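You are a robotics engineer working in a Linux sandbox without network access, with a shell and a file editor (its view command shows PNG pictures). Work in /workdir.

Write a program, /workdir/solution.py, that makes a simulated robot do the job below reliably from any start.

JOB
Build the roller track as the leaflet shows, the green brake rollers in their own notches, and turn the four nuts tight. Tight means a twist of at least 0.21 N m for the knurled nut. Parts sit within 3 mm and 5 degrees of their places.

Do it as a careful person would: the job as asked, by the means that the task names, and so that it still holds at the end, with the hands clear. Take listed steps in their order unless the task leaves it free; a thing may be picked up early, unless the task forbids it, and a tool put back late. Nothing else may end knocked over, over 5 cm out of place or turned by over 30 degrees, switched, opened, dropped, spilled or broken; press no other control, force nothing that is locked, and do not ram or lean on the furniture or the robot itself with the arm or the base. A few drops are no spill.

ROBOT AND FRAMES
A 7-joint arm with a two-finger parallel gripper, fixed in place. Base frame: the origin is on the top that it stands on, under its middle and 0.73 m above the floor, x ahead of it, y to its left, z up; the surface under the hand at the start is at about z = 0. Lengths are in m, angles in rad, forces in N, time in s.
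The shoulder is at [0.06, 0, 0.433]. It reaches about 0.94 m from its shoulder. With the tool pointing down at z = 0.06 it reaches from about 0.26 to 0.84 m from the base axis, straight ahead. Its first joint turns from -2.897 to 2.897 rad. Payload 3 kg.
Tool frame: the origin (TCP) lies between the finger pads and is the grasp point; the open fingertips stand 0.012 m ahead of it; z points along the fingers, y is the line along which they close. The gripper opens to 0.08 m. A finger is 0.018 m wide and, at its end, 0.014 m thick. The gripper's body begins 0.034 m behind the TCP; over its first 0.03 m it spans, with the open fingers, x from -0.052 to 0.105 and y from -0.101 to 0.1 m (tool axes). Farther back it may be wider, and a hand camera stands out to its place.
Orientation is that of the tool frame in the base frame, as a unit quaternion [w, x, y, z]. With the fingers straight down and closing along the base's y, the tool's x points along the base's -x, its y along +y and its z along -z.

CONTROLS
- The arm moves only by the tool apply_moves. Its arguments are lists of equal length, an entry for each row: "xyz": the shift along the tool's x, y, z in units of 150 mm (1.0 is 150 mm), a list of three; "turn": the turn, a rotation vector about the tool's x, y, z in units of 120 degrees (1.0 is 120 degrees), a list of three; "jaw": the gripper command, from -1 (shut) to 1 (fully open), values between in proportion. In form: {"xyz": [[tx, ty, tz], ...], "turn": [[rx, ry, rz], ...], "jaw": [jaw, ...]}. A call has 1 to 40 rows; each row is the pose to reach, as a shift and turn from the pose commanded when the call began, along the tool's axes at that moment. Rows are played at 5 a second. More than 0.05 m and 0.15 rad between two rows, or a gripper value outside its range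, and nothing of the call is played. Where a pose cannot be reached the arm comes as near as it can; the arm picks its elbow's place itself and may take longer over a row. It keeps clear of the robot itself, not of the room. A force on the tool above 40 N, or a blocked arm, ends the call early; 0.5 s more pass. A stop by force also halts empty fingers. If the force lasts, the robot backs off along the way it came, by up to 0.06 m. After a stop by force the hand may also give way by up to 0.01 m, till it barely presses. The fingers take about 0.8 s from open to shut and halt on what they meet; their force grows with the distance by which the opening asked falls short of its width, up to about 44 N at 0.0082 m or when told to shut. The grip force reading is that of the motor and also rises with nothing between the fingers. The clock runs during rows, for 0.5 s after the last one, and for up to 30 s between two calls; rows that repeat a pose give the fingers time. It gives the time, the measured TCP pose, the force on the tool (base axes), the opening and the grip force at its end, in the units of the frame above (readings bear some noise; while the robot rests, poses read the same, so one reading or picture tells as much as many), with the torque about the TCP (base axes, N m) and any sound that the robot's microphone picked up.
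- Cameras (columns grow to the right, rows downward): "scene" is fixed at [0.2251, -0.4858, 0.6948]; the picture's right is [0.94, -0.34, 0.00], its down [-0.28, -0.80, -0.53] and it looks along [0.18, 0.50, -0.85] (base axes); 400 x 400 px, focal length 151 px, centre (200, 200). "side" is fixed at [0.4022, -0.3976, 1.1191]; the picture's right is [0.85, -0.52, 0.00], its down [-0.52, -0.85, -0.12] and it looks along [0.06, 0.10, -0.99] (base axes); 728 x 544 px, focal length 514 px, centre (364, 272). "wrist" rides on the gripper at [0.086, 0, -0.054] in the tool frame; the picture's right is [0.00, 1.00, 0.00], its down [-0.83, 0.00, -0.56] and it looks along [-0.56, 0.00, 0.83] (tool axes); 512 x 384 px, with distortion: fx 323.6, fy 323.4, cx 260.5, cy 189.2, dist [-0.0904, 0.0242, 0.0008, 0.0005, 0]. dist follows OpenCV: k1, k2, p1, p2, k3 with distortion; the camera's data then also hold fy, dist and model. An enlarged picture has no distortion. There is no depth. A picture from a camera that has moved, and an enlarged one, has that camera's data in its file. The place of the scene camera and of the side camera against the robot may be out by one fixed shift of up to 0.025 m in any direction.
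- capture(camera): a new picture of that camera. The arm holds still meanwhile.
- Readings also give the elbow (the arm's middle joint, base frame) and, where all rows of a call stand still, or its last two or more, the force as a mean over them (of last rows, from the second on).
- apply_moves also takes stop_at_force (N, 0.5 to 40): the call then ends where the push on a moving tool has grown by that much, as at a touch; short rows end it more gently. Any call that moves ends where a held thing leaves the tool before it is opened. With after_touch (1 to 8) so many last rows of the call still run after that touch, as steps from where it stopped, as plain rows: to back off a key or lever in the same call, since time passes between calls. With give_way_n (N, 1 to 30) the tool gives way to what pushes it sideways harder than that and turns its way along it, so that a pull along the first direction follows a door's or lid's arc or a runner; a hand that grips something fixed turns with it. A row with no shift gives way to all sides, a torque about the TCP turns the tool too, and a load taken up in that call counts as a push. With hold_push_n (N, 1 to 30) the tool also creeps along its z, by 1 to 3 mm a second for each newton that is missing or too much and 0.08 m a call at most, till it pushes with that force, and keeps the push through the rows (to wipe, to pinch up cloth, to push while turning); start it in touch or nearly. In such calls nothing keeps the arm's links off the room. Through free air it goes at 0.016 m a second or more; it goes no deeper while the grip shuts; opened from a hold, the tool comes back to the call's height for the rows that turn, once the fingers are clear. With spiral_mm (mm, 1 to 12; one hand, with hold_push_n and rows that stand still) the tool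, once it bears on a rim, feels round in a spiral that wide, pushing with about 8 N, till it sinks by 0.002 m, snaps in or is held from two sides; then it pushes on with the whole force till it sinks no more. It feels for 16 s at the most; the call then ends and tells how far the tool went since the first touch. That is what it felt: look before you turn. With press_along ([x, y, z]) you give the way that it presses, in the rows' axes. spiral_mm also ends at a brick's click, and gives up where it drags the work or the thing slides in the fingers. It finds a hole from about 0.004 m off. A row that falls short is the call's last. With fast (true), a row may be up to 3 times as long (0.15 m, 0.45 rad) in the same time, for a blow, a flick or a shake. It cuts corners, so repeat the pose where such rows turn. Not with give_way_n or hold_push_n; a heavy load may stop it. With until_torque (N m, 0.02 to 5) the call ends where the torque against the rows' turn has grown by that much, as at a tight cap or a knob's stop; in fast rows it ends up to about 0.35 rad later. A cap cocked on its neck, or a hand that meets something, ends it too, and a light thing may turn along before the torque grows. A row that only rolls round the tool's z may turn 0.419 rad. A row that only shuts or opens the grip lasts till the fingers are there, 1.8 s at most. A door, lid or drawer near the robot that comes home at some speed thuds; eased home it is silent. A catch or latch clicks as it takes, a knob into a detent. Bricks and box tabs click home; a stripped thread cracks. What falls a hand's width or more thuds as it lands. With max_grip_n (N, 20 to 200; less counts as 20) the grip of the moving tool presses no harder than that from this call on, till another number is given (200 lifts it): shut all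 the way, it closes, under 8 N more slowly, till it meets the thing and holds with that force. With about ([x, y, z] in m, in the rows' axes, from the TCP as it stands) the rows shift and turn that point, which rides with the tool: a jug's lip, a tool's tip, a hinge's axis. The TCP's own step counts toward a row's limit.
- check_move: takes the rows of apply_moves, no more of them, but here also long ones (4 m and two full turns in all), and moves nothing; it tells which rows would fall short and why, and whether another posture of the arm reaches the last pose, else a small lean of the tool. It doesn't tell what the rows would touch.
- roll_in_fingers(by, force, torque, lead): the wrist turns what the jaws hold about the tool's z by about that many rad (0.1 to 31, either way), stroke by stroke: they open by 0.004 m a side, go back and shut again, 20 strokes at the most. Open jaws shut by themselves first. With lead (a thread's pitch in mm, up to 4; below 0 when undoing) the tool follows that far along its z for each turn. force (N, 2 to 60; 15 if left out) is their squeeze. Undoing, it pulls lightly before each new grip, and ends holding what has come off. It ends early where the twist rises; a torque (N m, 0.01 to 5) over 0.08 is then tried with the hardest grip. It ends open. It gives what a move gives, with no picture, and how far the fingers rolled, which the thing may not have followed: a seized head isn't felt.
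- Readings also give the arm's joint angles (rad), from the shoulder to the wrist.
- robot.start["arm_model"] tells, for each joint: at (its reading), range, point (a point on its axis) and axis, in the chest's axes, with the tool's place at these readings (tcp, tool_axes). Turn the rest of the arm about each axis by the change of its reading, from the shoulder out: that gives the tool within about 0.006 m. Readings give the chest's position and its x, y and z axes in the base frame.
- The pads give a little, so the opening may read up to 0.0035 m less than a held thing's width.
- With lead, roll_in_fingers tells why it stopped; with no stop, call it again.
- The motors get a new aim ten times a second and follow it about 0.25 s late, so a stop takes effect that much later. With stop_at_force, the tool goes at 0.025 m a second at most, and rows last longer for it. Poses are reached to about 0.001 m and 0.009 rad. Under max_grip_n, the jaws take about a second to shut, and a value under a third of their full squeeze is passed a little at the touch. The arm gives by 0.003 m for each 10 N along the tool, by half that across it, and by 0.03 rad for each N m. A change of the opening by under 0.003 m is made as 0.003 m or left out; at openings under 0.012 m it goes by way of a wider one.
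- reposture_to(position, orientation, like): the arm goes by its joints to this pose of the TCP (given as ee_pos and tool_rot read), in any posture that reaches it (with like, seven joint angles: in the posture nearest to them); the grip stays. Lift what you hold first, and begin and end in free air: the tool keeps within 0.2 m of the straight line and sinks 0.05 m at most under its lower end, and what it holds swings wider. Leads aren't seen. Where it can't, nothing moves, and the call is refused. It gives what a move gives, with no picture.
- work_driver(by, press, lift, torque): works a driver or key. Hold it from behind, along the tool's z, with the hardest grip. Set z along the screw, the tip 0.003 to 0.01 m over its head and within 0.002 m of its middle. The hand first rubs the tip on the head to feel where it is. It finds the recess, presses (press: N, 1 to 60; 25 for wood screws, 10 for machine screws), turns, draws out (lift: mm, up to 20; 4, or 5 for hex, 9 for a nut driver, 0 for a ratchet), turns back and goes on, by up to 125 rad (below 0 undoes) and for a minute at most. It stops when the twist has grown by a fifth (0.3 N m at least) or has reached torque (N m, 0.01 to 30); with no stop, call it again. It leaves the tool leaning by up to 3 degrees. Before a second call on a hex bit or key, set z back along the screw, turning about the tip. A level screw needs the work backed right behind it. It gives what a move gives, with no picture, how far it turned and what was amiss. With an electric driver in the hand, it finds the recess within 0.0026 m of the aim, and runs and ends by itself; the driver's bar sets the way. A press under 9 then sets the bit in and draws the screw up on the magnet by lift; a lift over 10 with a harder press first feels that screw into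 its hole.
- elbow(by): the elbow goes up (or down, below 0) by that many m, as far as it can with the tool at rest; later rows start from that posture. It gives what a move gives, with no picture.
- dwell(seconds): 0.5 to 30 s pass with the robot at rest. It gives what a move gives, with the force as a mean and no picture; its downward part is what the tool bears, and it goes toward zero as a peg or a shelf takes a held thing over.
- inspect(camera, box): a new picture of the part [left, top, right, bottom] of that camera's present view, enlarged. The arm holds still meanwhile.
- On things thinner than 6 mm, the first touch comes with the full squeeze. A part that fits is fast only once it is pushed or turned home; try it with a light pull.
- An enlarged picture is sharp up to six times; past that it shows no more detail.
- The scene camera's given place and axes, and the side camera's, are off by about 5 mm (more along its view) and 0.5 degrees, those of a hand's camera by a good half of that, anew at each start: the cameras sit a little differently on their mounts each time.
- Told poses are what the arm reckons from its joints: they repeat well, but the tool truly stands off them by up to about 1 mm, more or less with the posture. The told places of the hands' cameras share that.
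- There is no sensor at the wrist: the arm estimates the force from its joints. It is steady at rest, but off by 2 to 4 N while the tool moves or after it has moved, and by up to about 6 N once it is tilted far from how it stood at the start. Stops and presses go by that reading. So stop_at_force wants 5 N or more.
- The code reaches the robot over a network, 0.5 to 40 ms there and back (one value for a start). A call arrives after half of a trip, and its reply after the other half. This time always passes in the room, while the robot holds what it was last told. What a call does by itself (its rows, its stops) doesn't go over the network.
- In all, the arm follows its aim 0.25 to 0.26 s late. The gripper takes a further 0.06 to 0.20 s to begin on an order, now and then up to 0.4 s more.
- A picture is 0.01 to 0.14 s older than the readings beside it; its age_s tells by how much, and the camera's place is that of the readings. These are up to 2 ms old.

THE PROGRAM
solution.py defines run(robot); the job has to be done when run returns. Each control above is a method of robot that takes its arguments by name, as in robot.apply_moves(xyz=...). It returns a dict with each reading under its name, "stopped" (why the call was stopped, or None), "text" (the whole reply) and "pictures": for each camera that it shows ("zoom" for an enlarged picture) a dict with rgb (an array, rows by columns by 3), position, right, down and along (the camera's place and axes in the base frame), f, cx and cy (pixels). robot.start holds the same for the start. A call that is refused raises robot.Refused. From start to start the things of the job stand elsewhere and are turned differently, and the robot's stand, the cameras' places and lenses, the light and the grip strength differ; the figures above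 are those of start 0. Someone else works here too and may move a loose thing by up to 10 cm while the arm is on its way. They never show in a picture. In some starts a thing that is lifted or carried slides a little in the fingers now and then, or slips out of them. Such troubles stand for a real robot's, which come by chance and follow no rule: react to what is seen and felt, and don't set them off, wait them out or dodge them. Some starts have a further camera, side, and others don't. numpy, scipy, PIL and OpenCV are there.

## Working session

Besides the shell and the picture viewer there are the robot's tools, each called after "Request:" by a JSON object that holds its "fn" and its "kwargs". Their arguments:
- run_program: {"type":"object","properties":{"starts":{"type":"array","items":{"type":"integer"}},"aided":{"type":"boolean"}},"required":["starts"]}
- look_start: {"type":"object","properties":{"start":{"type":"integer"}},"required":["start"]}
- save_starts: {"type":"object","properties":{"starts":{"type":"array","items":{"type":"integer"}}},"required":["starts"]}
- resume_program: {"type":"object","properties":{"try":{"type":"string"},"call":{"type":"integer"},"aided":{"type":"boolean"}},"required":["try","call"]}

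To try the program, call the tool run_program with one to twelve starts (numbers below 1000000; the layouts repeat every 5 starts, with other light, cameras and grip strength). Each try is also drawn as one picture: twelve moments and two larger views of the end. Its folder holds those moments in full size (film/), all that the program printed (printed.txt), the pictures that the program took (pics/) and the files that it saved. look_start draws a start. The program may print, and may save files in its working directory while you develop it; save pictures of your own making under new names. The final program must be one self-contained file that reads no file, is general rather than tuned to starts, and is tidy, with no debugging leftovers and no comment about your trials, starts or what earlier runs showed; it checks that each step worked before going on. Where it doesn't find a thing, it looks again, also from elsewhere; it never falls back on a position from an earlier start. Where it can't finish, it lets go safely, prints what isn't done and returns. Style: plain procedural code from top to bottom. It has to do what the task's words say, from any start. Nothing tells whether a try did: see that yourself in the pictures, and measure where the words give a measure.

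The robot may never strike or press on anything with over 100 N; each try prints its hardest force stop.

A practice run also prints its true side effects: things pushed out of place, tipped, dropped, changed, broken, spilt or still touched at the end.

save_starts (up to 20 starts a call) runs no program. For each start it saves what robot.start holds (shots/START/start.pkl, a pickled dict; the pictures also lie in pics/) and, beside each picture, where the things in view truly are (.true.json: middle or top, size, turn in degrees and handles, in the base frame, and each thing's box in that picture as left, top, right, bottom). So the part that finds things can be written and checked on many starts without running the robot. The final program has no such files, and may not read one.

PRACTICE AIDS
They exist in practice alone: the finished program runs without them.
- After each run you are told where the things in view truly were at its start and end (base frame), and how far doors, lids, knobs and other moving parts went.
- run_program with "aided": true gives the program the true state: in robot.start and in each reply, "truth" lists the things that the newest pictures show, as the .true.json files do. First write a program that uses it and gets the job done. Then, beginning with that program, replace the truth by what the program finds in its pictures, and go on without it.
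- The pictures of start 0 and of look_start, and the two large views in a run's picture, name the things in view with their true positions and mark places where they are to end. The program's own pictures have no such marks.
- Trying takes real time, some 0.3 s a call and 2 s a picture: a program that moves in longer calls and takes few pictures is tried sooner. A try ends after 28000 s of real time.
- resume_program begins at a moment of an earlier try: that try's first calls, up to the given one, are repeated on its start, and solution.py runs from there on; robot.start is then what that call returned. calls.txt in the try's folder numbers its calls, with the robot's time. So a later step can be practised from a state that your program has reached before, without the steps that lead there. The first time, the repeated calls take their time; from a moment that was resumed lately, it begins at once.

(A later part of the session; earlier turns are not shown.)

Request:
{"fn": "run_program", "kwargs": {"starts": [60,65,66,67,68,69,70,71,72,73,74,75]}}

```text
start 60: the program ran to its end; ended at 1190 s after 815 calls; force stops 0; side effects: none; picture: runs/058_start60/film.png
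truly, at the start (base frame, m): steel roller middle [0.213, -0.208, 0.026], turned 0.0 degrees; steel roller middle [0.783, -0.208, 0.026], turned 0.0 degrees; steel roller middle [0.121, -0.208, 0.026], turned 0.0 degrees; green brake roller middle [0.829, -0.208, 0.026], turned 0.0 degrees; steel roller middle [0.737, -0.208, 0.026], turned 0.0 degrees; steel roller middle [0.075, -0.208, 0.026], turned 0.0 degrees; green brake roller middle [0.875, -0.208, 0.026], turned 0.0 degrees; steel roller middle [0.167, -0.208, 0.026], turned 0.0 degrees; end stop middle [-0.045, -0.25, 0.038], turned 0.0 degrees; guide rail middle [0.331, -0.405, 0.009], turned 6.0 degrees; guide rail middle [0.637, -0.343, 0.009], turned -1.0 degrees; knurled nut middle [-0.02, -0.379, 0.009], turned -91.0 degrees; knurled nut middle [0.08, -0.354, 0.009], turned -57.0 degrees; knurled nut middle [0.024, -0.289, 0.009], turned -117.0 degrees; knurled nut middle [0.006, -0.226, 0.009], turned -89.0 degrees; track leaflet middle [0.439, 0.022, 0.133], turned -1.0 degrees
truly, at the end (base frame, m): steel roller middle [0.483, -0.205, 0.036], turned 0.0 degrees; steel roller middle [0.609, -0.204, 0.037], turned 0.0 degrees; steel roller middle [0.357, -0.206, 0.036], turned 0.0 degrees; green brake roller middle [0.567, -0.204, 0.036], turned 0.0 degrees; steel roller middle [0.525, -0.204, 0.036], turned 0.0 degrees; steel roller middle [0.315, -0.205, 0.036], turned 0.0 degrees; green brake roller middle [0.442, -0.205, 0.036], turned 0.0 degrees; steel roller middle [0.399, -0.204, 0.037], turned 0.0 degrees; end stop middle [0.639, -0.204, 0.048], turned 0.0 degrees; guide rail middle [0.474, -0.287, 0.054], turned 0.0 degrees; guide rail middle [0.475, -0.123, 0.054], turned 0.0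 degrees; knurled nut middle [0.661, -0.286, 0.071], turned -101.0 degrees; knurled nut middle [0.289, -0.286, 0.071], turned -66.0 degrees; knurled nut middle [0.289, -0.124, 0.071], turned -70.0 degrees; knurled nut middle [0.661, -0.124, 0.071], turned -67.0 degrees; track leaflet middle [0.439, 0.022, 0.133], turned -1.0 degrees
303 feel_in rail, 0.06265) -> None
446 DROP nut [0.0886, -0.2823, 0.1068]
446 insert [-186.0, 81.0, 78.0, 0.0, 0.0, 0.0]) -> False
456 search nut, [88.8, -282.0, 99.6, 54.6, 0.1, -0.0] -> ([-13.0, -259.2, 8.9, 63.3, 1.
The track is built and its nuts are tight.
clock 1190.2 calls 815 views 81 real 2202 j5 (1.183, 394)

start 65: the program ran to its end; ended at 1536 s after 965 calls; force stops 9, the hardest at 40 N; side effects: none; picture: runs/058_start65/film.png
truly, at the start (base frame, m): steel roller middle [0.213, -0.208, 0.026], turned 0.0 degrees; steel roller middle [0.783, -0.208, 0.026], turned 0.0 degrees; steel roller middle [0.121, -0.208, 0.026], turned 0.0 degrees; green brake roller middle [0.829, -0.208, 0.026], turned 0.0 degrees; steel roller middle [0.737, -0.208, 0.026], turned 0.0 degrees; steel roller middle [0.075, -0.208, 0.026], turned 0.0 degrees; green brake roller middle [0.875, -0.208, 0.026], turned 0.0 degrees; steel roller middle [0.167, -0.208, 0.026], turned 0.0 degrees; end stop middle [-0.045, -0.25, 0.038], turned 0.0 degrees; guide rail middle [0.331, -0.405, 0.009], turned 6.0 degrees; guide rail middle [0.637, -0.343, 0.009], turned -1.0 degrees; knurled nut middle [-0.02, -0.379, 0.009], turned -91.0 degrees; knurled nut middle [0.08, -0.354, 0.009], turned -57.0 degrees; knurled nut middle [0.024, -0.289, 0.009], turned -117.0 degrees; knurled nut middle [0.006, -0.226, 0.009],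 turned -89.0 degrees; track leaflet middle [0.439, 0.022, 0.133], turned -1.0 degrees
truly, at the end (base frame, m): steel roller middle [0.484, -0.205, 0.036], turned 0.0 degrees; steel roller middle [0.525, -0.204, 0.037], turned 0.0 degrees; steel roller middle [0.357, -0.205, 0.037], turned 0.0 degrees; green brake roller middle [0.567, -0.206, 0.036], turned 0.0 degrees; steel roller middle [0.609, -0.205, 0.037], turned 0.0 degrees; steel roller middle [0.315, -0.205, 0.036], turned 0.0 degrees; green brake roller middle [0.441, -0.205, 0.036], turned 0.0 degrees; steel roller middle [0.4, -0.205, 0.036], turned 0.0 degrees; end stop middle [0.639, -0.205, 0.048], turned 0.0 degrees; guide rail middle [0.476, -0.286, 0.054], turned 0.0 degrees; guide rail middle [0.476, -0.123, 0.054], turned 0.0 degrees; knurled nut middle [0.661, -0.286, 0.071], turned -104.0 degrees; knurled nut middle [0.289, -0.286, 0.071], turned -70.0 degrees; knurled nut middle [0.289, -0.124, 0.071], turned -104.0 degrees; knurled nut middle [0.661, -0.124, 0.071], turned -69.0 degrees; track leaflet middle [0.439, 0.022, 0.133], turned -1.0 degrees
252 DROP steel roller [0.2104, -0.2099, 0.1121]
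252 insert [-159.4, 0.0, 36.0, 90.0, 0.0, 0.0]) -> False
262 search steel roller, [210.4, -209.6, 107.5, 90.2, -> ([246.9, -220.6, 14.4, 99.0, -
275 pick steel roller, [246.9, -220.6, 14.4, 99.0,  -> False
285 search steel roller, [246.9, -220.6, 14.4, 99.0,  -> ([246.6, -225.9, 14.0, 91.7, -
299 pick steel roller, [246.6, -225.9, 14.0, 91.7,  -> False
308 search steel roller, [246.6, -225.9, 14.0, 91.7,  -> ([247.2, -251.9, 14.2, 91.8, -
321 pick steel roller, [247.2, -251.9, 14.2, 91.8,  -> False
339 pick steel roller, [248.4, -263.5, 18.4, 93.6,  -> False
348 search steel roller, [248.4, -263.5, 18.4, 93.6,  -> ([250.7, -274.4, 13.0, 96.9, -
354 pick steel roller, [250.7, -274.4, 13.0, 96.9,  -> False
364 search steel roller, [250.7, -274.4, 13.0, 96.9,  -> ([250.5, -275.8, 12.9, 96.9, -
370 pick steel roller, [250.5, -275.8, 12.9, 96.9,  -> False
379 search steel roller, [250.5, -275.8, 12.9, 96.9,  -> ([250.4, -278.1, 12.3, 96.9, 0
385 pick steel roller, [250.4, -278.1, 12.3, 96.9,  -> False
394 pick steel roller, [252.2, -284.1, 18.0, 96.9,  -> False
411 search steel roller, [252.2, -284.1, 18.0, 96.9,  -> ([251.6, -285.2, 12.4, 96.9, 0
417 pick steel roller, [251.6, -285.2, 12.4, 96.9,  -> False
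427 search steel roller, [251.6, -285.2, 12.4, 96.9,  -> ([255.1, -313.9, 13.2, 96.9, 0
The track is built and its nuts are tight.
clock 1536.4 calls 965 views 116 real 2626 j5 (1.773, 230)

start 66: the program ran to its end; ended at 1234 s after 830 calls; force stops 0; side effects: none; picture: runs/058_start66/film.png
truly, at the start (base frame, m): steel roller middle [0.213, -0.208, 0.026], turned 0.0 degrees; steel roller middle [0.783, -0.208, 0.026], turned 0.0 degrees; steel roller middle [0.121, -0.208, 0.026], turned 0.0 degrees; green brake roller middle [0.829, -0.208, 0.026], turned 0.0 degrees; steel roller middle [0.737, -0.208, 0.026], turned 0.0 degrees; steel roller middle [0.075, -0.208, 0.026], turned 0.0 degrees; green brake roller middle [0.875, -0.208, 0.026], turned 0.0 degrees; steel roller middle [0.167, -0.208, 0.026], turned 0.0 degrees; end stop middle [-0.045, -0.25, 0.038], turned 0.0 degrees; guide rail middle [0.377, -0.415, 0.009], turned 1.0 degrees; guide rail middle [0.644, -0.357, 0.009], turned 5.0 degrees; knurled nut middle [0.155, -0.348, 0.009], turned -115.0 degrees; knurled nut middle [0.067, -0.37, 0.009], turned -63.0 degrees; knurled nut middle [0.021, -0.286, 0.009], turned -83.0 degrees; knurled nut middle [-0.002, -0.151, 0.009], turned -66.0 degrees; track leaflet middle [0.419, 0.027, 0.133], turned -5.0 degrees
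truly, at the end (base frame, m): steel roller middle [0.483, -0.205, 0.037], turned 0.0 degrees; steel roller middle [0.61, -0.207, 0.036], turned 0.0 degrees; steel roller middle [0.357, -0.207, 0.036], turned 0.0 degrees; green brake roller middle [0.567, -0.207, 0.036], turned 0.0 degrees; steel roller middle [0.526, -0.206, 0.036], turned 0.0 degrees; steel roller middle [0.315, -0.205, 0.036], turned 0.0 degrees; green brake roller middle [0.441, -0.205, 0.036], turned 0.0 degrees; steel roller middle [0.399, -0.204, 0.036], turned 0.0 degrees; end stop middle [0.639, -0.205, 0.048], turned 0.0 degrees; guide rail middle [0.475, -0.286, 0.054], turned 0.0 degrees; guide rail middle [0.476, -0.124, 0.054], turned 0.0 degrees; knurled nut middle [0.289, -0.286, 0.071], turned -128.0 degrees; knurled nut middle [0.289, -0.124, 0.071], turned -74.0 degrees; knurled nut middle [0.661, -0.286, 0.071], turned -77.0 degrees; knurled nut middle [0.661, -0.124, 0.071], turned -172.0 degrees; track leaflet middle [0.419, 0.028, 0.133], turned -5.0 degrees
245 DROP steel roller [0.0755, -0.2134, 0.0614]
247 pick steel roller, [74.9, -208.7, 26.3, 90.1, - -> False
257 search steel roller, [74.9, -208.7, 26.3, 90.1, - -> ([75.5, -210.3, 29.8, 90.3, 2.
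285 DROP end stop [-0.0449, -0.2513, 0.0967]
287 pick end stop, [-45.2, -249.5, 37.5, 90.0, -0.0 -> False
297 search end stop, [-45.2, -249.5, 37.5, 90.0, -0.0 -> ([-44.7, -249.1, 37.1, 90.2, -
689 set_down  -> [381.2, -414.7, 11.2, 1.7, -0.
697 search nut, [381.2, -414.7, 11.2, 1.7, -0.0, -0.2 -> ([382.2, -413.9, 8.0, 5.6, 0.7
The track is built and its nuts are tight.
clock 1234.0 calls 830 views 89 real 2254 j5 (1.775, 219)

start 67: the program ran to its end; ended at 1250 s after 868 calls; force stops 0; side effects: none; picture: runs/058_start67/film.png
truly, at the start (base frame, m): steel roller middle [0.213, -0.208, 0.026], turned 0.0 degrees; steel roller middle [0.783, -0.208, 0.026], turned 0.0 degrees; steel roller middle [0.121, -0.208, 0.026], turned 0.0 degrees; green brake roller middle [0.829, -0.208, 0.026], turned 0.0 degrees; steel roller middle [0.737, -0.208, 0.026], turned 0.0 degrees; steel roller middle [0.075, -0.208, 0.026], turned 0.0 degrees; green brake roller middle [0.875, -0.208, 0.026], turned 0.0 degrees; steel roller middle [0.167, -0.208, 0.026], turned 0.0 degrees; end stop middle [-0.045, -0.25, 0.038], turned 0.0 degrees; guide rail middle [0.256, -0.392, 0.009], turned 13.0 degrees; guide rail middle [0.726, -0.342, 0.009], turned -2.0 degrees; knurled nut middle [0.018, -0.32, 0.009], turned -85.0 degrees; knurled nut middle [0.015, -0.374, 0.009], turned -110.0 degrees; knurled nut middle [0.015, -0.255, 0.009], turned -73.0 degrees; knurled nut middle [0.011, -0.156, 0.009], turned -111.0 degrees; track leaflet middle [0.572, 0.057, 0.133], turned -5.0 degrees
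truly, at the end (base frame, m): steel roller middle [0.483, -0.205, 0.036], turned 0.0 degrees; steel roller middle [0.525, -0.205, 0.037], turned 0.0 degrees; steel roller middle [0.357, -0.207, 0.036], turned 0.0 degrees; green brake roller middle [0.567, -0.205, 0.036], turned 0.0 degrees; steel roller middle [0.61, -0.206, 0.036], turned 0.0 degrees; steel roller middle [0.315, -0.205, 0.036], turned 0.0 degrees; green brake roller middle [0.441, -0.204, 0.037], turned 0.0 degrees; steel roller middle [0.399, -0.205, 0.036], turned 0.0 degrees; end stop middle [0.639, -0.206, 0.048], turned 0.0 degrees; guide rail middle [0.475, -0.286, 0.054], turned 0.0 degrees; guide rail middle [0.475, -0.124, 0.054], turned 0.0 degrees; knurled nut middle [0.289, -0.124, 0.071], turned -101.0 degrees; knurled nut middle [0.289, -0.286, 0.071], turned -113.0 degrees; knurled nut middle [0.661, -0.286, 0.071], turned -66.0 degrees; knurled nut middle [0.661, -0.124, 0.071], turned 176.0 degrees; track leaflet middle [0.572, 0.057, 0.133], turned -5.0 degrees
724 set_down  -> [260.0, -390.7, 8.8, 13.8, 0.2
733 search nut, [260.0, -390.7, 8.8, 13.8, 0.2, 0.1]) -> ([261.2, -389.6, 8.2, 97.5, -4
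The track is built and its nuts are tight.
clock 1249.9 calls 868 views 78 real 2403 j5 (1.262, 715)

start 68: the program ran to its end; ended at 1500 s after 882 calls; force stops 0; side effects: none; picture: runs/058_start68/film.png
truly, at the start (base frame, m): steel roller middle [0.213, -0.208, 0.026], turned 0.0 degrees; steel roller middle [0.783, -0.208, 0.026], turned 0.0 degrees; steel roller middle [0.121, -0.208, 0.026], turned 0.0 degrees; green brake roller middle [0.829, -0.208, 0.026], turned 0.0 degrees; steel roller middle [0.737, -0.208, 0.026], turned 0.0 degrees; steel roller middle [0.075, -0.208, 0.026], turned 0.0 degrees; green brake roller middle [0.875, -0.208, 0.026], turned 0.0 degrees; steel roller middle [0.167, -0.208, 0.026], turned 0.0 degrees; end stop middle [-0.045, -0.25, 0.038], turned 0.0 degrees; guide rail middle [0.254, -0.381, 0.009], turned 9.0 degrees; guide rail middle [0.689, -0.389, 0.009], turned 13.0 degrees; knurled nut middle [0.02, -0.406, 0.009], turned -85.0 degrees; knurled nut middle [-0.005, -0.29, 0.009], turned -92.0 degrees; knurled nut middle [0.023, -0.207, 0.009], turned -111.0 degrees; knurled nut middle [0.009, -0.142, 0.009], turned -52.0 degrees
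truly, at the end (base frame, m): steel roller middle [0.483, -0.204, 0.037], turned 0.0 degrees; steel roller middle [0.526, -0.204, 0.036], turned 0.0 degrees; steel roller middle [0.357, -0.205, 0.037], turned 0.0 degrees; green brake roller middle [0.568, -0.205, 0.036], turned 0.0 degrees; steel roller middle [0.61, -0.204, 0.036], turned 0.0 degrees; steel roller middle [0.315, -0.205, 0.036], turned 0.0 degrees; green brake roller middle [0.442, -0.205, 0.036], turned 0.0 degrees; steel roller middle [0.399, -0.205, 0.036], turned 0.0 degrees; end stop middle [0.639, -0.206, 0.048], turned 0.0 degrees; guide rail middle [0.475, -0.286, 0.054], turned 0.0 degrees; guide rail middle [0.475, -0.124, 0.054], turned 0.0 degrees; knurled nut middle [0.289, -0.286, 0.071], turned -101.0 degrees; knurled nut middle [0.289, -0.124, 0.071], turned -51.0 degrees; knurled nut middle [0.661, -0.286, 0.071], turned -146.0 degrees; knurled nut middle [0.009, -0.142, 0.009], turned -52.0 degrees; track leaflet middle [0.399, 0.074, 0.133], turned 8.0 degrees
earch nut, [8.7, -141.3, 8.8, 50.4, -0.5, 0.2]) -> ([8.7, -141.2, 8.7, 0.0, 0.4, 
707 pick nut, [8.7, -141.2, 8.7, 0.0, 0.4, 1.5], (v -> False
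716 search nut, [8.7, -141.2, 8.7, 0.0, 0.4, 1.5]) -> ([8.6, -141.5, 8.8, 0.0, 0.6, 
719 pick nut, [8.6, -141.5, 8.8, 0.0, 0.6, 1.6], (v -> False
724 pick nut, [8.7, -141.6, 8.7, 47.5, 0.0, 0.0], ( -> False
733 search nut, [8.7, -141.6, 8.7, 47.5, 0.0, 0.0]) -> ([8.8, -141.1, 8.6, 0.0, 0.5, 
736 pick nut, [8.8, -141.1, 8.6, 0.0, 0.5, 0.5], (v -> False
745 search nut, [8.8, -141.1, 8.6, 0.0, 0.5, 0.5]) -> ([8.8, -141.1, 8.5, 96.0, -1.1
748 pick nut, [8.8, -141.1, 8.5, 96.0, -1.1, 0.2],  -> False
757 search nut, [8.8, -141.1, 8.5, 96.0, -1.1, 0.2]) -> ([8.7, -141.3, 8.7, -0.0, -0.3
760 pick nut, [8.7, -141.3, 8.7, -0.0, -0.3, 1.6],  -> False
760 install nut, [186.0, 81.0, 71.0, 0.0, 0.0, 0.0]) -> False
765 pick nut, [8.9, -141.2, 8.7, 54.9, 0.0, 0.0], ( -> False
774 search nut, [8.9, -141.2, 8.7, 54.9, 0.0, 0.0]) -> ([8.6, -141.9, 9.2, -0.0, -0.3
777 pick nut, [8.6, -141.9, 9.2, -0.0, -0.3, 0.3],  -> False
786 search nut, [8.6, -141.9, 9.2, -0.0, -0.3, 0.3]) -> ([8.8, -141.1, 8.5, 79.8, -1.2
789 pick nut, [8.8, -141.1, 8.5, 79.8, -1.2, 0.0],  -> False
798 search nut, [8.8, -141.1, 8.5, 79.8, -1.2, 0.0]) -> ([8.7, -141.2, 8.7, 0.0, 0.6, 
801 pick nut, [8.7, -141.2, 8.7, 0.0, 0.6, 1.5], (v -> False
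806 pick nut, [9.0, -141.2, 8.7, 51.1, 0.0, 0.0], ( -> False
814 search nut, [9.0, -141.2, 8.7, 51.1, 0.0, 0.0]) -> ([8.8, -140.9, 8.4, -0.0, -0.0
817 pick nut, [8.8, -140.9, 8.4, -0.0, -0.0, 1.4],  -> False
825 search nut, [8.8, -140.9, 8.4, -0.0, -0.0, 1.4]) -> ([8.6, -141.3, 8.9, -0.0, 1.2,
828 pick nut, [8.6, -141.3, 8.9, -0.0, 1.2, -0.9],  -> False
837 search nut, [8.6, -141.3, 8.9, -0.0, 1.2, -0.9]) -> ([8.6, -141.5, 8.7, -0.0, -0.3
840 pick nut, [8.6, -141.5, 8.7, -0.0, -0.3, 1.3],  -> False
845 pick nut, [8.6, -141.1, 8.7, 50.5, 0.0, 0.0], ( -> False
854 search nut, [8.6, -141.1, 8.7, 50.5, 0.0, 0.0]) -> ([8.8, -141.2, 8.8, 49.9, -1.5
857 pick nut, [8.8, -141.2, 8.8, 49.9, -1.5, 1.7],  -> False
866 search nut, [8.8, -141.2, 8.8, 49.9, -1.5, 1.7]) -> ([8.8, -140.9, 8.6, -0.0, -0.0
869 pick nut, [8.8, -140.9, 8.6, -0.0, -0.0, 1.4],  -> False
878 search nut, [8.8, -140.9, 8.6, -0.0, -0.0, 1.4]) -> ([8.8, -140.9, 8.5, -0.0, -0.2
881 pick nut, [8.8, -140.9, 8.5, -0.0, -0.2, 2.0],  -> False
881 install nut, [186.0, 81.0, 71.0, 0.0, 0.0, 0.0]) -> False
Not done: nut
clock 1499.5 calls 882 views 171 real 2628 j5 (1.772, 233)

start 69: the program ran to its end; ended at 1262 s after 859 calls; force stops 0; side effects: none; picture: runs/058_start69/film.png
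truly, at the start (base frame, m): steel roller middle [0.213, -0.208, 0.026], turned 0.0 degrees; steel roller middle [0.783, -0.208, 0.026], turned 0.0 degrees; steel roller middle [0.121, -0.208, 0.026], turned 0.0 degrees; green brake roller middle [0.829, -0.208, 0.026], turned 0.0 degrees; steel roller middle [0.737, -0.208, 0.026], turned 0.0 degrees; steel roller middle [0.075, -0.208, 0.026], turned 0.0 degrees; green brake roller middle [0.875, -0.208, 0.026], turned 0.0 degrees; steel roller middle [0.167, -0.208, 0.026], turned 0.0 degrees; end stop middle [-0.045, -0.25, 0.038], turned 0.0 degrees; guide rail middle [0.321, -0.403, 0.009], turned 2.0 degrees; guide rail middle [0.726, -0.335, 0.009], turned 4.0 degrees; knurled nut middle [0.011, -0.324, 0.009], turned -121.0 degrees; knurled nut middle [0.101, -0.341, 0.009], turned -99.0 degrees; knurled nut middle [0.024, -0.266, 0.009], turned -79.0 degrees; knurled nut middle [0.008, -0.17, 0.009], turned -89.0 degrees; track leaflet middle [0.53, 0.041, 0.133], turned -9.0 degrees
truly, at the end (base frame, m): steel roller middle [0.484, -0.206, 0.036], turned 0.0 degrees; steel roller middle [0.526, -0.205, 0.036], turned 0.0 degrees; steel roller middle [0.357, -0.205, 0.036], turned 0.0 degrees; green brake roller middle [0.568, -0.205, 0.036], turned 0.0 degrees; steel roller middle [0.61, -0.205, 0.036], turned 0.0 degrees; steel roller middle [0.315, -0.205, 0.036], turned 0.0 degrees; green brake roller middle [0.441, -0.205, 0.036], turned 0.0 degrees; steel roller middle [0.399, -0.205, 0.037], turned 0.0 degrees; end stop middle [0.639, -0.206, 0.048], turned 0.0 degrees; guide rail middle [0.475, -0.287, 0.054], turned 0.0 degrees; guide rail middle [0.475, -0.124, 0.054], turned 0.0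 degrees; knurled nut middle [0.289, -0.124, 0.071], turned -159.0 degrees; knurled nut middle [0.289, -0.286, 0.071], turned -98.0 degrees; knurled nut middle [0.661, -0.286, 0.071], turned -47.0 degrees; knurled nut middle [0.661, -0.124, 0.071], turned -158.0 degrees; track leaflet middle [0.53, 0.041, 0.133], turned -9.0 degrees
293 DROP rail [0.6841, -0.3003, 0.1136]
293 insert [0.0, 81.0, 54.0, 0.0, 0.0, 0.0]) -> False
302 search rail, [684.3, -300.3, 104.4, 3.6, -0.0, -0 -> ([726.2, -335.3, 10.4, 4.3, -0
438 pick nut, [10.3, -323.7, 8.7, 104.4, 0.0, 0.0], -> False
448 search nut, [10.3, -323.7, 8.7, 104.4, 0.0, 0.0]) -> ([4.7, -318.1, 8.5, 0.0, 0.1, 
712 set_down  -> [265.4, -405.1, 8.5, 2.6, -0.1
721 search nut, [265.4, -405.1, 8.5, 2.6, -0.1, 0.2]) -> ([265.9, -404.8, 8.5, 42.3, -1
The track is built and its nuts are tight.
clock 1262.0 calls 859 views 88 real 2303 j5 (1.772, 233)

start 70: the program ran to its end; ended at 1158 s after 790 calls; force stops 0; side effects: none; picture: runs/058_start70/film.png
truly, at the start (base frame, m): steel roller middle [0.213, -0.208, 0.026], turned 0.0 degrees; steel roller middle [0.783, -0.208, 0.026], turned 0.0 degrees; steel roller middle [0.121, -0.208, 0.026], turned 0.0 degrees; green brake roller middle [0.829, -0.208, 0.026], turned 0.0 degrees; steel roller middle [0.737, -0.208, 0.026], turned 0.0 degrees; steel roller middle [0.075, -0.208, 0.026], turned 0.0 degrees; green brake roller middle [0.875, -0.208, 0.026], turned 0.0 degrees; steel roller middle [0.167, -0.208, 0.026], turned 0.0 degrees; end stop middle [-0.045, -0.25, 0.038], turned 0.0 degrees; guide rail middle [0.331, -0.405, 0.009], turned 6.0 degrees; guide rail middle [0.637, -0.343, 0.009], turned -1.0 degrees; knurled nut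 middle [-0.02, -0.379, 0.009], turned -91.0 degrees; knurled nut middle [0.08, -0.354, 0.009], turned -57.0 degrees; knurled nut middle [0.024, -0.289, 0.009], turned -117.0 degrees; knurled nut middle [0.006, -0.226, 0.009], turned -89.0 degrees; track leaflet middle [0.439, 0.022, 0.133], turned -1.0 degrees
truly, at the end (base frame, m): steel roller middle [0.484, -0.205, 0.036], turned 0.0 degrees; steel roller middle [0.525, -0.205, 0.036], turned 0.0 degrees; steel roller middle [0.357, -0.205, 0.036], turned 0.0 degrees; green brake roller middle [0.567, -0.207, 0.037], turned 0.0 degrees; steel roller middle [0.609, -0.206, 0.036], turned 0.0 degrees; steel roller middle [0.315, -0.205, 0.036], turned 0.0 degrees; green brake roller middle [0.442, -0.206, 0.036], turned 0.0 degrees; steel roller middle [0.4, -0.204, 0.036], turned 0.0 degrees; end stop middle [0.639, -0.204, 0.048], turned 0.0 degrees; guide rail middle [0.476, -0.287, 0.054], turned 0.0 degrees; guide rail middle [0.475, -0.124, 0.054], turned 0.0 degrees; knurled nut middle [0.661, -0.286, 0.071], turned -103.0 degrees; knurled nut middle [0.289, -0.286, 0.071], turned -67.0 degrees; knurled nut middle [0.289, -0.124, 0.071], turned -101.0 degrees; knurled nut middle [0.661, -0.124, 0.071], turned -69.0 degrees; track leaflet middle [0.439, 0.022, 0.133], turned -1.0 degrees
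217 DROP steel roller [0.1748, -0.2174, 0.0712]
217 insert [-75.6, 0.0, 36.0, 90.0, 0.0, 0.0]) -> False
226 search steel roller, [174.4, -217.5, 67.6, 89.9,  -> ([166.4, -207.5, 26.0, 90.3, -
The track is built and its nuts are tight.
clock 1157.8 calls 790 views 80 real 2175 j5 (1.246, 401)

start 71: the program ran to its end; ended at 1169 s after 779 calls; force stops 0; side effects: none; picture: runs/058_start71/film.png
truly, at the start (base frame, m): steel roller middle [0.213, -0.208, 0.026], turned 0.0 degrees; steel roller middle [0.783, -0.208, 0.026], turned 0.0 degrees; steel roller middle [0.121, -0.208, 0.026], turned 0.0 degrees; green brake roller middle [0.829, -0.208, 0.026], turned 0.0 degrees; steel roller middle [0.737, -0.208, 0.026], turned 0.0 degrees; steel roller middle [0.075, -0.208, 0.026], turned 0.0 degrees; green brake roller middle [0.875, -0.208, 0.026], turned 0.0 degrees; steel roller middle [0.167, -0.208, 0.026], turned 0.0 degrees; end stop middle [-0.045, -0.25, 0.038], turned 0.0 degrees; guide rail middle [0.377, -0.415, 0.009], turned 1.0 degrees; guide rail middle [0.644, -0.357, 0.009], turned 5.0 degrees; knurled nut middle [0.155, -0.348, 0.009], turned -115.0 degrees; knurled nut middle [0.067, -0.37, 0.009], turned -63.0 degrees; knurled nut middle [0.021, -0.286, 0.009], turned -83.0 degrees; knurled nut middle [-0.002, -0.151, 0.009], turned -66.0 degrees; track leaflet middle [0.419, 0.027, 0.133], turned -5.0 degrees
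truly, at the end (base frame, m): steel roller middle [0.484, -0.206, 0.036], turned 0.0 degrees; steel roller middle [0.526, -0.207, 0.036], turned 0.0 degrees; steel roller middle [0.358, -0.207, 0.036], turned 0.0 degrees; green brake roller middle [0.568, -0.206, 0.036], turned 0.0 degrees; steel roller middle [0.609, -0.206, 0.036], turned 0.0 degrees; steel roller middle [0.315, -0.205, 0.036], turned 0.0 degrees; green brake roller middle [0.441, -0.206, 0.037], turned 0.0 degrees; steel roller middle [0.399, -0.206, 0.036], turned 0.0 degrees; end stop middle [0.638, -0.205, 0.048], turned 0.0 degrees; guide rail middle [0.474, -0.286, 0.054], turned 0.0 degrees; guide rail middle [0.475, -0.124, 0.054], turned 0.0 degrees; knurled nut middle [0.289, -0.286, 0.071], turned -122.0 degrees; knurled nut middle [0.289, -0.124, 0.071], turned -68.0 degrees; knurled nut middle [0.661, -0.286, 0.071], turned -70.0 degrees; knurled nut middle [0.661, -0.124, 0.071], turned -162.0 degrees; track leaflet middle [0.419, 0.027, 0.133], turned -5.0 degrees
636 set_down  -> [382.8, -414.1, 8.7, 1.2, -0.0
644 search nut, [382.8, -414.1, 8.7, 1.2, -0.0, 0.0]) -> ([382.3, -413.8, 9.0, 10.6, -1
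The track is built and its nuts are tight.
clock 1169.2 calls 779 views 78 real 2253 j5 (1.777, 218)

start 72: the program ran to its end; ended at 1295 s after 848 calls; force stops 0; side effects: none; picture: runs/058_start72/film.png
truly, at the start (base frame, m): steel roller middle [0.213, -0.208, 0.026], turned 0.0 degrees; steel roller middle [0.783, -0.208, 0.026], turned 0.0 degrees; steel roller middle [0.121, -0.208, 0.026], turned 0.0 degrees; green brake roller middle [0.829, -0.208, 0.026], turned 0.0 degrees; steel roller middle [0.737, -0.208, 0.026], turned 0.0 degrees; steel roller middle [0.075, -0.208, 0.026], turned 0.0 degrees; green brake roller middle [0.875, -0.208, 0.026], turned 0.0 degrees; steel roller middle [0.167, -0.208, 0.026], turned 0.0 degrees; end stop middle [-0.045, -0.25, 0.038], turned 0.0 degrees; guide rail middle [0.256, -0.392, 0.009], turned 13.0 degrees; guide rail middle [0.726, -0.342, 0.009], turned -2.0 degrees; knurled nut middle [0.018, -0.32, 0.009], turned -85.0 degrees; knurled nut middle [0.015, -0.374, 0.009], turned -110.0 degrees; knurled nut middle [0.015, -0.255, 0.009], turned -73.0 degrees; knurled nut middle [0.011, -0.156, 0.009], turned -111.0 degrees; track leaflet middle [0.572, 0.057, 0.133], turned -5.0 degrees
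truly, at the end (base frame, m): steel roller middle [0.484, -0.206, 0.036], turned 0.0 degrees; steel roller middle [0.526, -0.205, 0.036], turned 0.0 degrees; steel roller middle [0.357, -0.205, 0.036], turned 0.0 degrees; green brake roller middle [0.567, -0.204, 0.036], turned 0.0 degrees; steel roller middle [0.61, -0.204, 0.036], turned 0.0 degrees; steel roller middle [0.315, -0.205, 0.036], turned 0.0 degrees; green brake roller middle [0.442, -0.204, 0.036], turned 0.0 degrees; steel roller middle [0.399, -0.204, 0.036], turned 0.0 degrees; end stop middle [0.639, -0.205, 0.048], turned 0.0 degrees; guide rail middle [0.474, -0.287, 0.054], turned 0.0 degrees; guide rail middle [0.475, -0.124, 0.054], turned 0.0 degrees; knurled nut middle [0.289, -0.124, 0.071], turned -104.0 degrees; knurled nut middle [0.289, -0.286, 0.071], turned -122.0 degrees; knurled nut middle [0.661, -0.286, 0.071], turned -77.0 degrees; knurled nut middle [0.661, -0.124, 0.071], turned 166.0 degrees; track leaflet middle [0.572, 0.057, 0.133], turned -5.0 degrees
283 pick rail, [725.7, -341.7, 9.0, -2.1, -0.0, -0. -> False
292 search rail, [725.7, -341.7, 9.0, -2.1, -0.0, -0. -> ([728.4, -320.7, 11.7, -2.2, 0
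310 set_down  -> [361.9, -429.0, 9.1, 13.6, -0.
325 search rail, [361.9, -429.0, 9.1, 13.6, -0.2, -0. -> ([358.1, -417.6, 9.3, 15.1, -0
701 set_down  -> [259.4, -391.3, 8.7, 13.0, 0.1
710 search nut, [259.4, -391.3, 8.7, 13.0, 0.1, 0.1]) -> ([259.9, -390.4, 8.4, 35.8, -0
The track is built and its nuts are tight.
clock 1295.1 calls 848 views 88 real 2448 j5 (1.801, 217)

start 73: the program ran to its end; ended at 1215 s after 837 calls; force stops 0; side effects: none; picture: runs/058_start73/film.png
truly, at the start (base frame, m): steel roller middle [0.213, -0.208, 0.026], turned 0.0 degrees; steel roller middle [0.783, -0.208, 0.026], turned 0.0 degrees; steel roller middle [0.121, -0.208, 0.026], turned 0.0 degrees; green brake roller middle [0.829, -0.208, 0.026], turned 0.0 degrees; steel roller middle [0.737, -0.208, 0.026], turned 0.0 degrees; steel roller middle [0.075, -0.208, 0.026], turned 0.0 degrees; green brake roller middle [0.875, -0.208, 0.026], turned 0.0 degrees; steel roller middle [0.167, -0.208, 0.026], turned 0.0 degrees; end stop middle [-0.045, -0.25, 0.038], turned 0.0 degrees; guide rail middle [0.254, -0.381, 0.009], turned 9.0 degrees; guide rail middle [0.689, -0.389, 0.009], turned 13.0 degrees; knurled nut middle [0.02, -0.406, 0.009], turned -85.0 degrees; knurled nut middle [-0.005, -0.29, 0.009], turned -92.0 degrees; knurled nut middle [0.023, -0.207, 0.009], turned -111.0 degrees; knurled nut middle [0.009, -0.142, 0.009], turned -52.0 degrees; track leaflet middle [0.399, 0.074, 0.133], turned 8.0 degrees
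truly, at the end (base frame, m): steel roller middle [0.484, -0.206, 0.036], turned 0.0 degrees; steel roller middle [0.526, -0.205, 0.036], turned 0.0 degrees; steel roller middle [0.357, -0.207, 0.036], turned 0.0 degrees; green brake roller middle [0.567, -0.206, 0.036], turned 0.0 degrees; steel roller middle [0.61, -0.205, 0.036], turned 0.0 degrees; steel roller middle [0.315, -0.205, 0.036], turned 0.0 degrees; green brake roller middle [0.441, -0.206, 0.036], turned 0.0 degrees; steel roller middle [0.399, -0.205, 0.037], turned 180.0 degrees; end stop middle [0.639, -0.205, 0.048], turned 0.0 degrees; guide rail middle [0.474, -0.286, 0.054], turned 0.0 degrees; guide rail middle [0.476, -0.124, 0.054], turned 0.0 degrees; knurled nut middle [0.289, -0.286, 0.071], turned -58.0 degrees; knurled nut middle [0.289, -0.124, 0.071], turned -59.0 degrees; knurled nut middle [0.661, -0.286, 0.071], turned -149.0 degrees; knurled nut middle [0.661, -0.124, 0.071], turned 32.0 degrees; track leaflet middle [0.399, 0.074, 0.133], turned 8.0 degrees
213 DROP steel roller [0.2733, -0.2086, 0.1119]
213 insert [-75.6, 0.0, 36.0, 90.0, 0.0, 0.0]) -> False
222 search steel roller, [273.0, -208.0, 107.7, 89.9, -> ([181.8, -213.1, 25.9, 66.7, 6
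351 DROP nut [0.0191, -0.4055, 0.0556]
351 insert [-186.0, -81.0, 78.0, 0.0, 0.0, 0.0]) -> False
361 search nut, [19.3, -405.1, 48.6, 65.1, 0.2, 0.3]) -> ([25.6, -393.0, 9.0, 0.0, 0.8,
552 feel_in nut, 0.0859) -> None
690 set_down  -> [567.7, -416.3, 8.5, 13.0, 0.0
698 search nut, [567.7, -416.3, 8.5, 13.0, 0.0, -0.0] -> ([566.6, -416.4, 8.7, -0.0, -0
The track is built and its nuts are tight.
clock 1214.8 calls 837 views 88 real 2283 j5 (1.065, 681)

start 74: the program ran to its end; ended at 1186 s after 865 calls; force stops 2, the hardest at 40 N; side effects: none; picture: runs/058_start74/film.png
truly, at the start (base frame, m): steel roller middle [0.213, -0.208, 0.026], turned 0.0 degrees; steel roller middle [0.783, -0.208, 0.026], turned 0.0 degrees; steel roller middle [0.121, -0.208, 0.026], turned 0.0 degrees; green brake roller middle [0.829, -0.208, 0.026], turned 0.0 degrees; steel roller middle [0.737, -0.208, 0.026], turned 0.0 degrees; steel roller middle [0.075, -0.208, 0.026], turned 0.0 degrees; green brake roller middle [0.875, -0.208, 0.026], turned 0.0 degrees; steel roller middle [0.167, -0.208, 0.026], turned 0.0 degrees; end stop middle [-0.045, -0.25, 0.038], turned 0.0 degrees; guide rail middle [0.321, -0.403, 0.009], turned 2.0 degrees; guide rail middle [0.726, -0.335, 0.009], turned 4.0 degrees; knurled nut middle [0.011, -0.324, 0.009], turned -121.0 degrees; knurled nut middle [0.101, -0.341, 0.009], turned -99.0 degrees; knurled nut middle [0.024, -0.266, 0.009], turned -79.0 degrees; knurled nut middle [0.008, -0.17, 0.009], turned -89.0 degrees; track leaflet middle [0.53, 0.041, 0.133], turned -9.0 degrees
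truly, at the end (base frame, m): steel roller middle [0.483, -0.205, 0.036], turned 0.0 degrees; steel roller middle [0.61, -0.206, 0.036], turned 0.0 degrees; steel roller middle [0.357, -0.205, 0.037], turned 0.0 degrees; green brake roller middle [0.567, -0.206, 0.036], turned 0.0 degrees; steel roller middle [0.525, -0.206, 0.037], turned 0.0 degrees; steel roller middle [0.315, -0.206, 0.036], turned 0.0 degrees; green brake roller middle [0.442, -0.205, 0.036], turned 180.0 degrees; steel roller middle [0.399, -0.205, 0.036], turned 0.0 degrees; end stop middle [0.639, -0.205, 0.048], turned 0.0 degrees; guide rail middle [0.475, -0.286, 0.054], turned 0.0 degrees; guide rail middle [0.475, -0.124, 0.054], turned 0.0 degrees; knurled nut middle [0.289, -0.124, 0.071], turned -140.0 degrees; knurled nut middle [0.289, -0.286, 0.071], turned -115.0 degrees; knurled nut middle [0.661, -0.286, 0.071], turned -57.0 degrees; knurled nut middle [0.661, -0.124, 0.071], turned -169.0 degrees; track leaflet middle [0.53, 0.041, 0.133], turned -9.0 degrees
182 DROP green roller [0.8193, -0.2086, 0.1123]
182 insert [-33.8, 0.0, 36.0, 90.0, 0.0, 0.0]) -> False
191 search green roller, [820.8, -208.3, 108.8, 90.1, -> ([875.1, -209.2, 25.8, 90.2, -
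717 set_down  -> [385.9, -399.5, 8.5, 2.5, -0.2
725 search nut, [385.9, -399.5, 8.5, 2.5, -0.2, -0.2] -> ([385.6, -399.0, 9.0, 0.0, 0.5
The track is built and its nuts are tight.
clock 1185.8 calls 865 views 85 real 2385 j5 (1.792, 293)

start 75: the program ran to its end; ended at 1117 s after 773 calls; force stops 1, the hardest at 40 N; side effects: none; picture: runs/058_start75/film.png
truly, at the start (base frame, m): steel roller middle [0.213, -0.208, 0.026], turned 0.0 degrees; steel roller middle [0.783, -0.208, 0.026], turned 0.0 degrees; steel roller middle [0.121, -0.208, 0.026], turned 0.0 degrees; green brake roller middle [0.829, -0.208, 0.026], turned 0.0 degrees; steel roller middle [0.737, -0.208, 0.026], turned 0.0 degrees; steel roller middle [0.075, -0.208, 0.026], turned 0.0 degrees; green brake roller middle [0.875, -0.208, 0.026], turned 0.0 degrees; steel roller middle [0.167, -0.208, 0.026], turned 0.0 degrees; end stop middle [-0.045, -0.25, 0.038], turned 0.0 degrees; guide rail middle [0.331, -0.405, 0.009], turned 6.0 degrees; guide rail middle [0.637, -0.343, 0.009], turned -1.0 degrees; knurled nut middle [-0.02, -0.379, 0.009], turned -91.0 degrees; knurled nut middle [0.08, -0.354, 0.009], turned -57.0 degrees; knurled nut middle [0.024, -0.289, 0.009], turned -117.0 degrees; knurled nut middle [0.006, -0.226, 0.009], turned -89.0 degrees
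truly, at the end (base frame, m): steel roller middle [0.483, -0.204, 0.036], turned 0.0 degrees; steel roller middle [0.526, -0.204, 0.036], turned 0.0 degrees; steel roller middle [0.357, -0.204, 0.037], turned 0.0 degrees; green brake roller middle [0.567, -0.205, 0.036], turned 0.0 degrees; steel roller middle [0.609, -0.204, 0.036], turned 0.0 degrees; steel roller middle [0.315, -0.205, 0.036], turned 0.0 degrees; green brake roller middle [0.441, -0.205, 0.036], turned 0.0 degrees; steel roller middle [0.4, -0.205, 0.036], turned 0.0 degrees; end stop middle [0.639, -0.205, 0.048], turned 0.0 degrees; guide rail middle [0.474, -0.286, 0.054], turned 0.0 degrees; guide rail middle [0.476, -0.123, 0.054], turned 0.0 degrees; knurled nut middle [0.661, -0.286, 0.071], turned -101.0 degrees; knurled nut middle [0.289, -0.286, 0.071], turned -57.0 degrees; knurled nut middle [0.289, -0.124, 0.071], turned -101.0 degrees; knurled nut middle [0.661, -0.124, 0.071], turned -68.0 degrees; track leaflet middle [0.439, 0.022, 0.133], turned -1.0 degrees
The track is built and its nuts are tight.
clock 1116.9 calls 773 views 74 real 2190 j5 (1.775, 229)
```

```bash
cd /workdir; grep -n "install" runs/058_start68/log.txt | tail -6 | cut -c1-120; ./lg 058_start68 636 668 330 | grep -v "view [0-9]* wrist" | head -60
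```

```text
737:[ 502  674.0]  install (, nut, [186.0, -81.0, 71.0, 0.0, 0.0, 0.0])
893:[ 639  898.9]  <- install True
894:[ 639  898.9]  install (, nut, [186.0, 81.0, 71.0, 0.0, 0.0, 0.0])
1133:[ 760 1192.9]  <- install False
1134:[ 760 1192.9]  install (, nut, [186.0, 81.0, 71.0, 0.0, 0.0, 0.0])
1373:[ 881 1495.0]  <- install False
[ 636 896.4] . apply 1 [660.9,-286.1,78.5,93.2,0.4,-0.1] w 0.0366 F [-1.7,-0.7,-1.3] M -0.07 G 0.1
[ 636 896.4] <- wring 0.58
[ 637 897.5] . apply 3 [660.3,-285.8,108.6,93.2,0.4,0.1] w 0.0366 F [-1.8,-0.4,-2.4] M -0.1 G 0.2
[ 638 898.9] . apply 1 [660.4,-285.9,108.8,93.2,0.4,-0.1] w 0.0794 F [-1.5,-0.8,-2.5] M -0.1 G 0.1
[ 638 898.9] <- tighten (True,0.58)
[ 638 898.9] sits_right (,nut,[186.0,-81.0,71.0,0.0,0.0,0.0])
[ 639 898.9] fit ((view69),nut,[661.1,-285.8,71.0,0.0,0.0,0.0]) -> ([660.9,-285.9,71.8,0.0,0.0,0.0],0.8381)
[ 639 898.9] <- sits_right True
[ 639 898.9] <- install True
[ 639 898.9] install (,nut,[186.0,81.0,71.0,0.0,0.0,0.0])
[ 639 898.9] locate (,nut,[8.7,-141.4,8.7,80.2,0.0,0.0])
[ 640 904.9] . apply 27 [-126.0,-233.2,137.5,90.2,-0.2,0.2] w 0.0794 F [-2.2,-1.7,-1.2] M -0.01 G 0.1 q [-2.6,0.2,0.1,2.9,-0.9,0.0,-3.2] 
[ 641 904.9] stock (view70,(nut)) nut [9,-141,9,51]
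[ 641 904.9] <- locate ([8.9,-141.2,8.7,51.1,0.0,0.0],(view70))
[ 641 904.9] pick (,nut,[8.9,-141.2,8.7,51.1,0.0,0.0],(view70))
[ 642 904.9] handiest [9.6,-145.1,18.1,-80.0,34.4,0.0] 0.04
[ 643 913.2] . apply 27 [12.9,-164.8,47.3,-80.1,34.6,-0.2] w 0.0794 F [-0.1,0.8,0.4] M 0.13 G 0.1 q [-0.9,0.7,-0.4,2.8,0.8,0.4,-0.7] 
[ 644 913.2] fit ((view71),nut,[8.9,-141.2,8.7,51.1,0.0,0.0]) -> ([9.1,-142.4,8.7,51.1,0.0,0.0],0.2709)
[ 644 913.2] <- pick False
[ 644 913.2] search (,nut,[8.9,-141.2,8.7,51.1,0.0,0.0])
[ 645 919.4] . apply 28 [-11.9,-307.7,222.5,90.3,0.3,-0.2] w 0.0794 F [0.8,0.2,-3.4] M -0.08 G 0.0 q [-1.9,-0.2,0.1,3.0,0.1,0.4,-3.4] 
[ 646 919.4] detect_astray ((view72),nut,[8.9,-141.2,33.0,0.0,0.0,0.0],1.5,0.35)
[ 646 919.4] <- detect_astray ([8.9,-141.7,8.5,89.1,0.9,-0.4])
[ 646 919.4] examine (,nut,[8.9,-141.7,8.5,89.1,0.9,-0.4])
[ 647 922.7] . apply 6 [76.8,-297.3,134.2,89.8,-0.1,0.2] w 0.0794 F [0.3,-1.1,-3.1] M -0.07 G 0.0 q [-1.5,0.2,-0.1,3.0,-0.3,-0.0,-2.8] 
[ 649 924.7] . apply 7 [-61.7,-274.2,134.2,90.1,0.0,-0.0] w 0.0794 F [0.3,-2.3,-1.4] M -0.01 G 0.0 q [-2.1,0.2,-0.0,3.0,-0.5,-0.0,-3.2] 
[ 651 926.2] . apply 5 [-145.6,-216.6,134.3,90.1,0.0,-0.2] w 0.0794 F [0.3,0.2,-2.1] M 0.08 G 0.1 q [-2.5,0.2,-0.0,3.0,-0.6,-0.0,-3.5] 
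[ 652 926.2] detect_astray ((view73,view74,view75),nut,[8.9,-141.7,8.5,89.1,0.9,-0.4],0.057,0.45)
[ 652 926.2] <- detect_astray ([8.6,-141.5,8.9,0.0,0.1,1.5])
[ 652 926.2] <- examine ([8.6,-141.5,8.9,0.0,0.1,1.5],(view73,view74,view75))
[ 652 926.2] <- search ([8.6,-141.5,8.9,0.0,0.1,1.5],(view73,view74,view75))
[ 652 926.2] pick (,nut,[8.6,-141.5,8.9,0.0,0.1,1.5],(view73,view74,view75))
[ 653 926.2] handiest [9.3,-145.5,18.3,-79.4,34.4,0.0] 0.04
[ 654 939.9] . apply 27 [13.1,-165.0,47.4,-79.3,34.4,0.2] w 0.0794 F [0.4,-2.2,-1.8] M 0.01 G 0.1 q [-0.7,0.8,-0.5,2.8,1.0,0.6,-0.9] 
[ 655 939.9] fit ((view76),nut,[8.6,-141.5,8.7,0.0,0.0,0.0]) -> ([9.1,-142.2,8.7,0.0,0.0,0.0],0.1016)
[ 655 939.9] <- pick False
[ 655 939.9] search (,nut,[8.6,-141.5,8.9,0.0,0.1,1.5])
[ 656 945.9] . apply 27 [-11.8,-308.3,222.4,90.2,0.1,0.1] w 0.0794 F [-0.5,-0.4,-3.9] M 0.0 G 0.0 q [-1.4,-0.2,-0.4,3.0,-0.3,0.4,-3.2] 
[ 657 947.1] . repos 0 {'position': [-0.0118,-0.3083,0.2224],'orientation': [0.001,0.708,-0.706,0.0],'like': [-1.8760000000000001,np.float64(-0.20279222300127475),0,2.985,-0.257,0.37,-3.197]} [-11.8,-308.4,222.4,90.0,0.1,0.1] w 0.0794 F [-0.4,-0.3,-4.2] M -0.09 G 0.0 q [-1.6,-0.2,-0.2,3.0,-0.1,0.4,-3.3] 
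[ 658 947.1] detect_astray ((view77),nut,[8.6,-141.5,33.0,0.0,0.0,0.0],1.5,0.35)
[ 658 947.1] <- detect_astray ([8.6,-141.9,8.8,89.7,0.0,0.2])
[ 658 947.1] examine (,nut,[8.6,-141.9,8.8,89.7,0.0,0.2])
[ 659 950.3] . apply 6 [76.8,-297.1,134.7,90.0,0.1,0.1] w 0.0794 F [-0.6,0.1,-2.6] M 0.03 G 0.0 q [-1.5,0.2,-0.0,3.0,0.0,-0.0,-3.1] 
[ 661 952.2] . apply 7 [-62.8,-274.2,134.3,90.5,0.0,-0.2] w 0.0794 F [0.3,-0.7,-2.8] M 0.05 G 0.2 q [-2.1,0.2,-0.0,3.0,-0.4,-0.0,-3.3] 
[ 663 954.0] . apply 5 [-146.0,-217.3,135.8,89.9,0.2,0.3] w 0.0794 F [-0.1,0.0,-1.1] M 0.04 G 0.0 q [-2.5,0.2,-0.0,2.9,-0.7,-0.0,-3.4] 
[ 664 954.0] detect_astray ((view78,view79,view80),nut,[8.6,-141.9,8.8,89.7,0.0,0.2],0.057,0.45)
[ 664 954.0] <- detect_astray ([8.8,-141.2,8.6,0.0,1.0,2.0])
[ 664 954.0] <- examine ([8.8,-141.2,8.6,0.0,1.0,2.0],(view78,view79,view80))
[ 664 954.0] <- search ([8.8,-141.2,8.6,0.0,1.0,2.0],(view78,view79,view80))
[ 664 954.0] pick (,nut,[8.8,-141.2,8.6,0.0,1.0,2.0],(view78,view79,view80))
[ 665 954.0] handiest [9.3,-145.1,18.0,-82.6,34.4,-0.0] 0.04
[ 666 967.8] . apply 28 [11.4,-163.6,47.5,-82.5,34.6,0.1] w 0.0794 F [0.7,0.4,-1.3] M 0.07 G 0.1 q [-0.8,0.7,-0.5,2.8,1.0,0.5,-0.9] 
[ 667 967.8] fit ((view81),nut,[8.8,-141.2,8.7,0.0,0.0,0.0]) -> ([8.8,-141.2,8.7,0.0,0.0,0.0],0)
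[ 667 967.8] <- pick False
[ 667 967.8] search (,nut,[8.8,-141.2,8.6,0.0,1.0,2.0])
[ 668 974.0] . apply 28 [-11.5,-308.5,222.6,90.4,-0.1,-0.2] w 0.0794 F [0.0,-1.5,-2.7] M -0.01 G 0.0 q [-1.5,-0.2,-0.3,3.0,-0.2,0.4,-3.2] 
```

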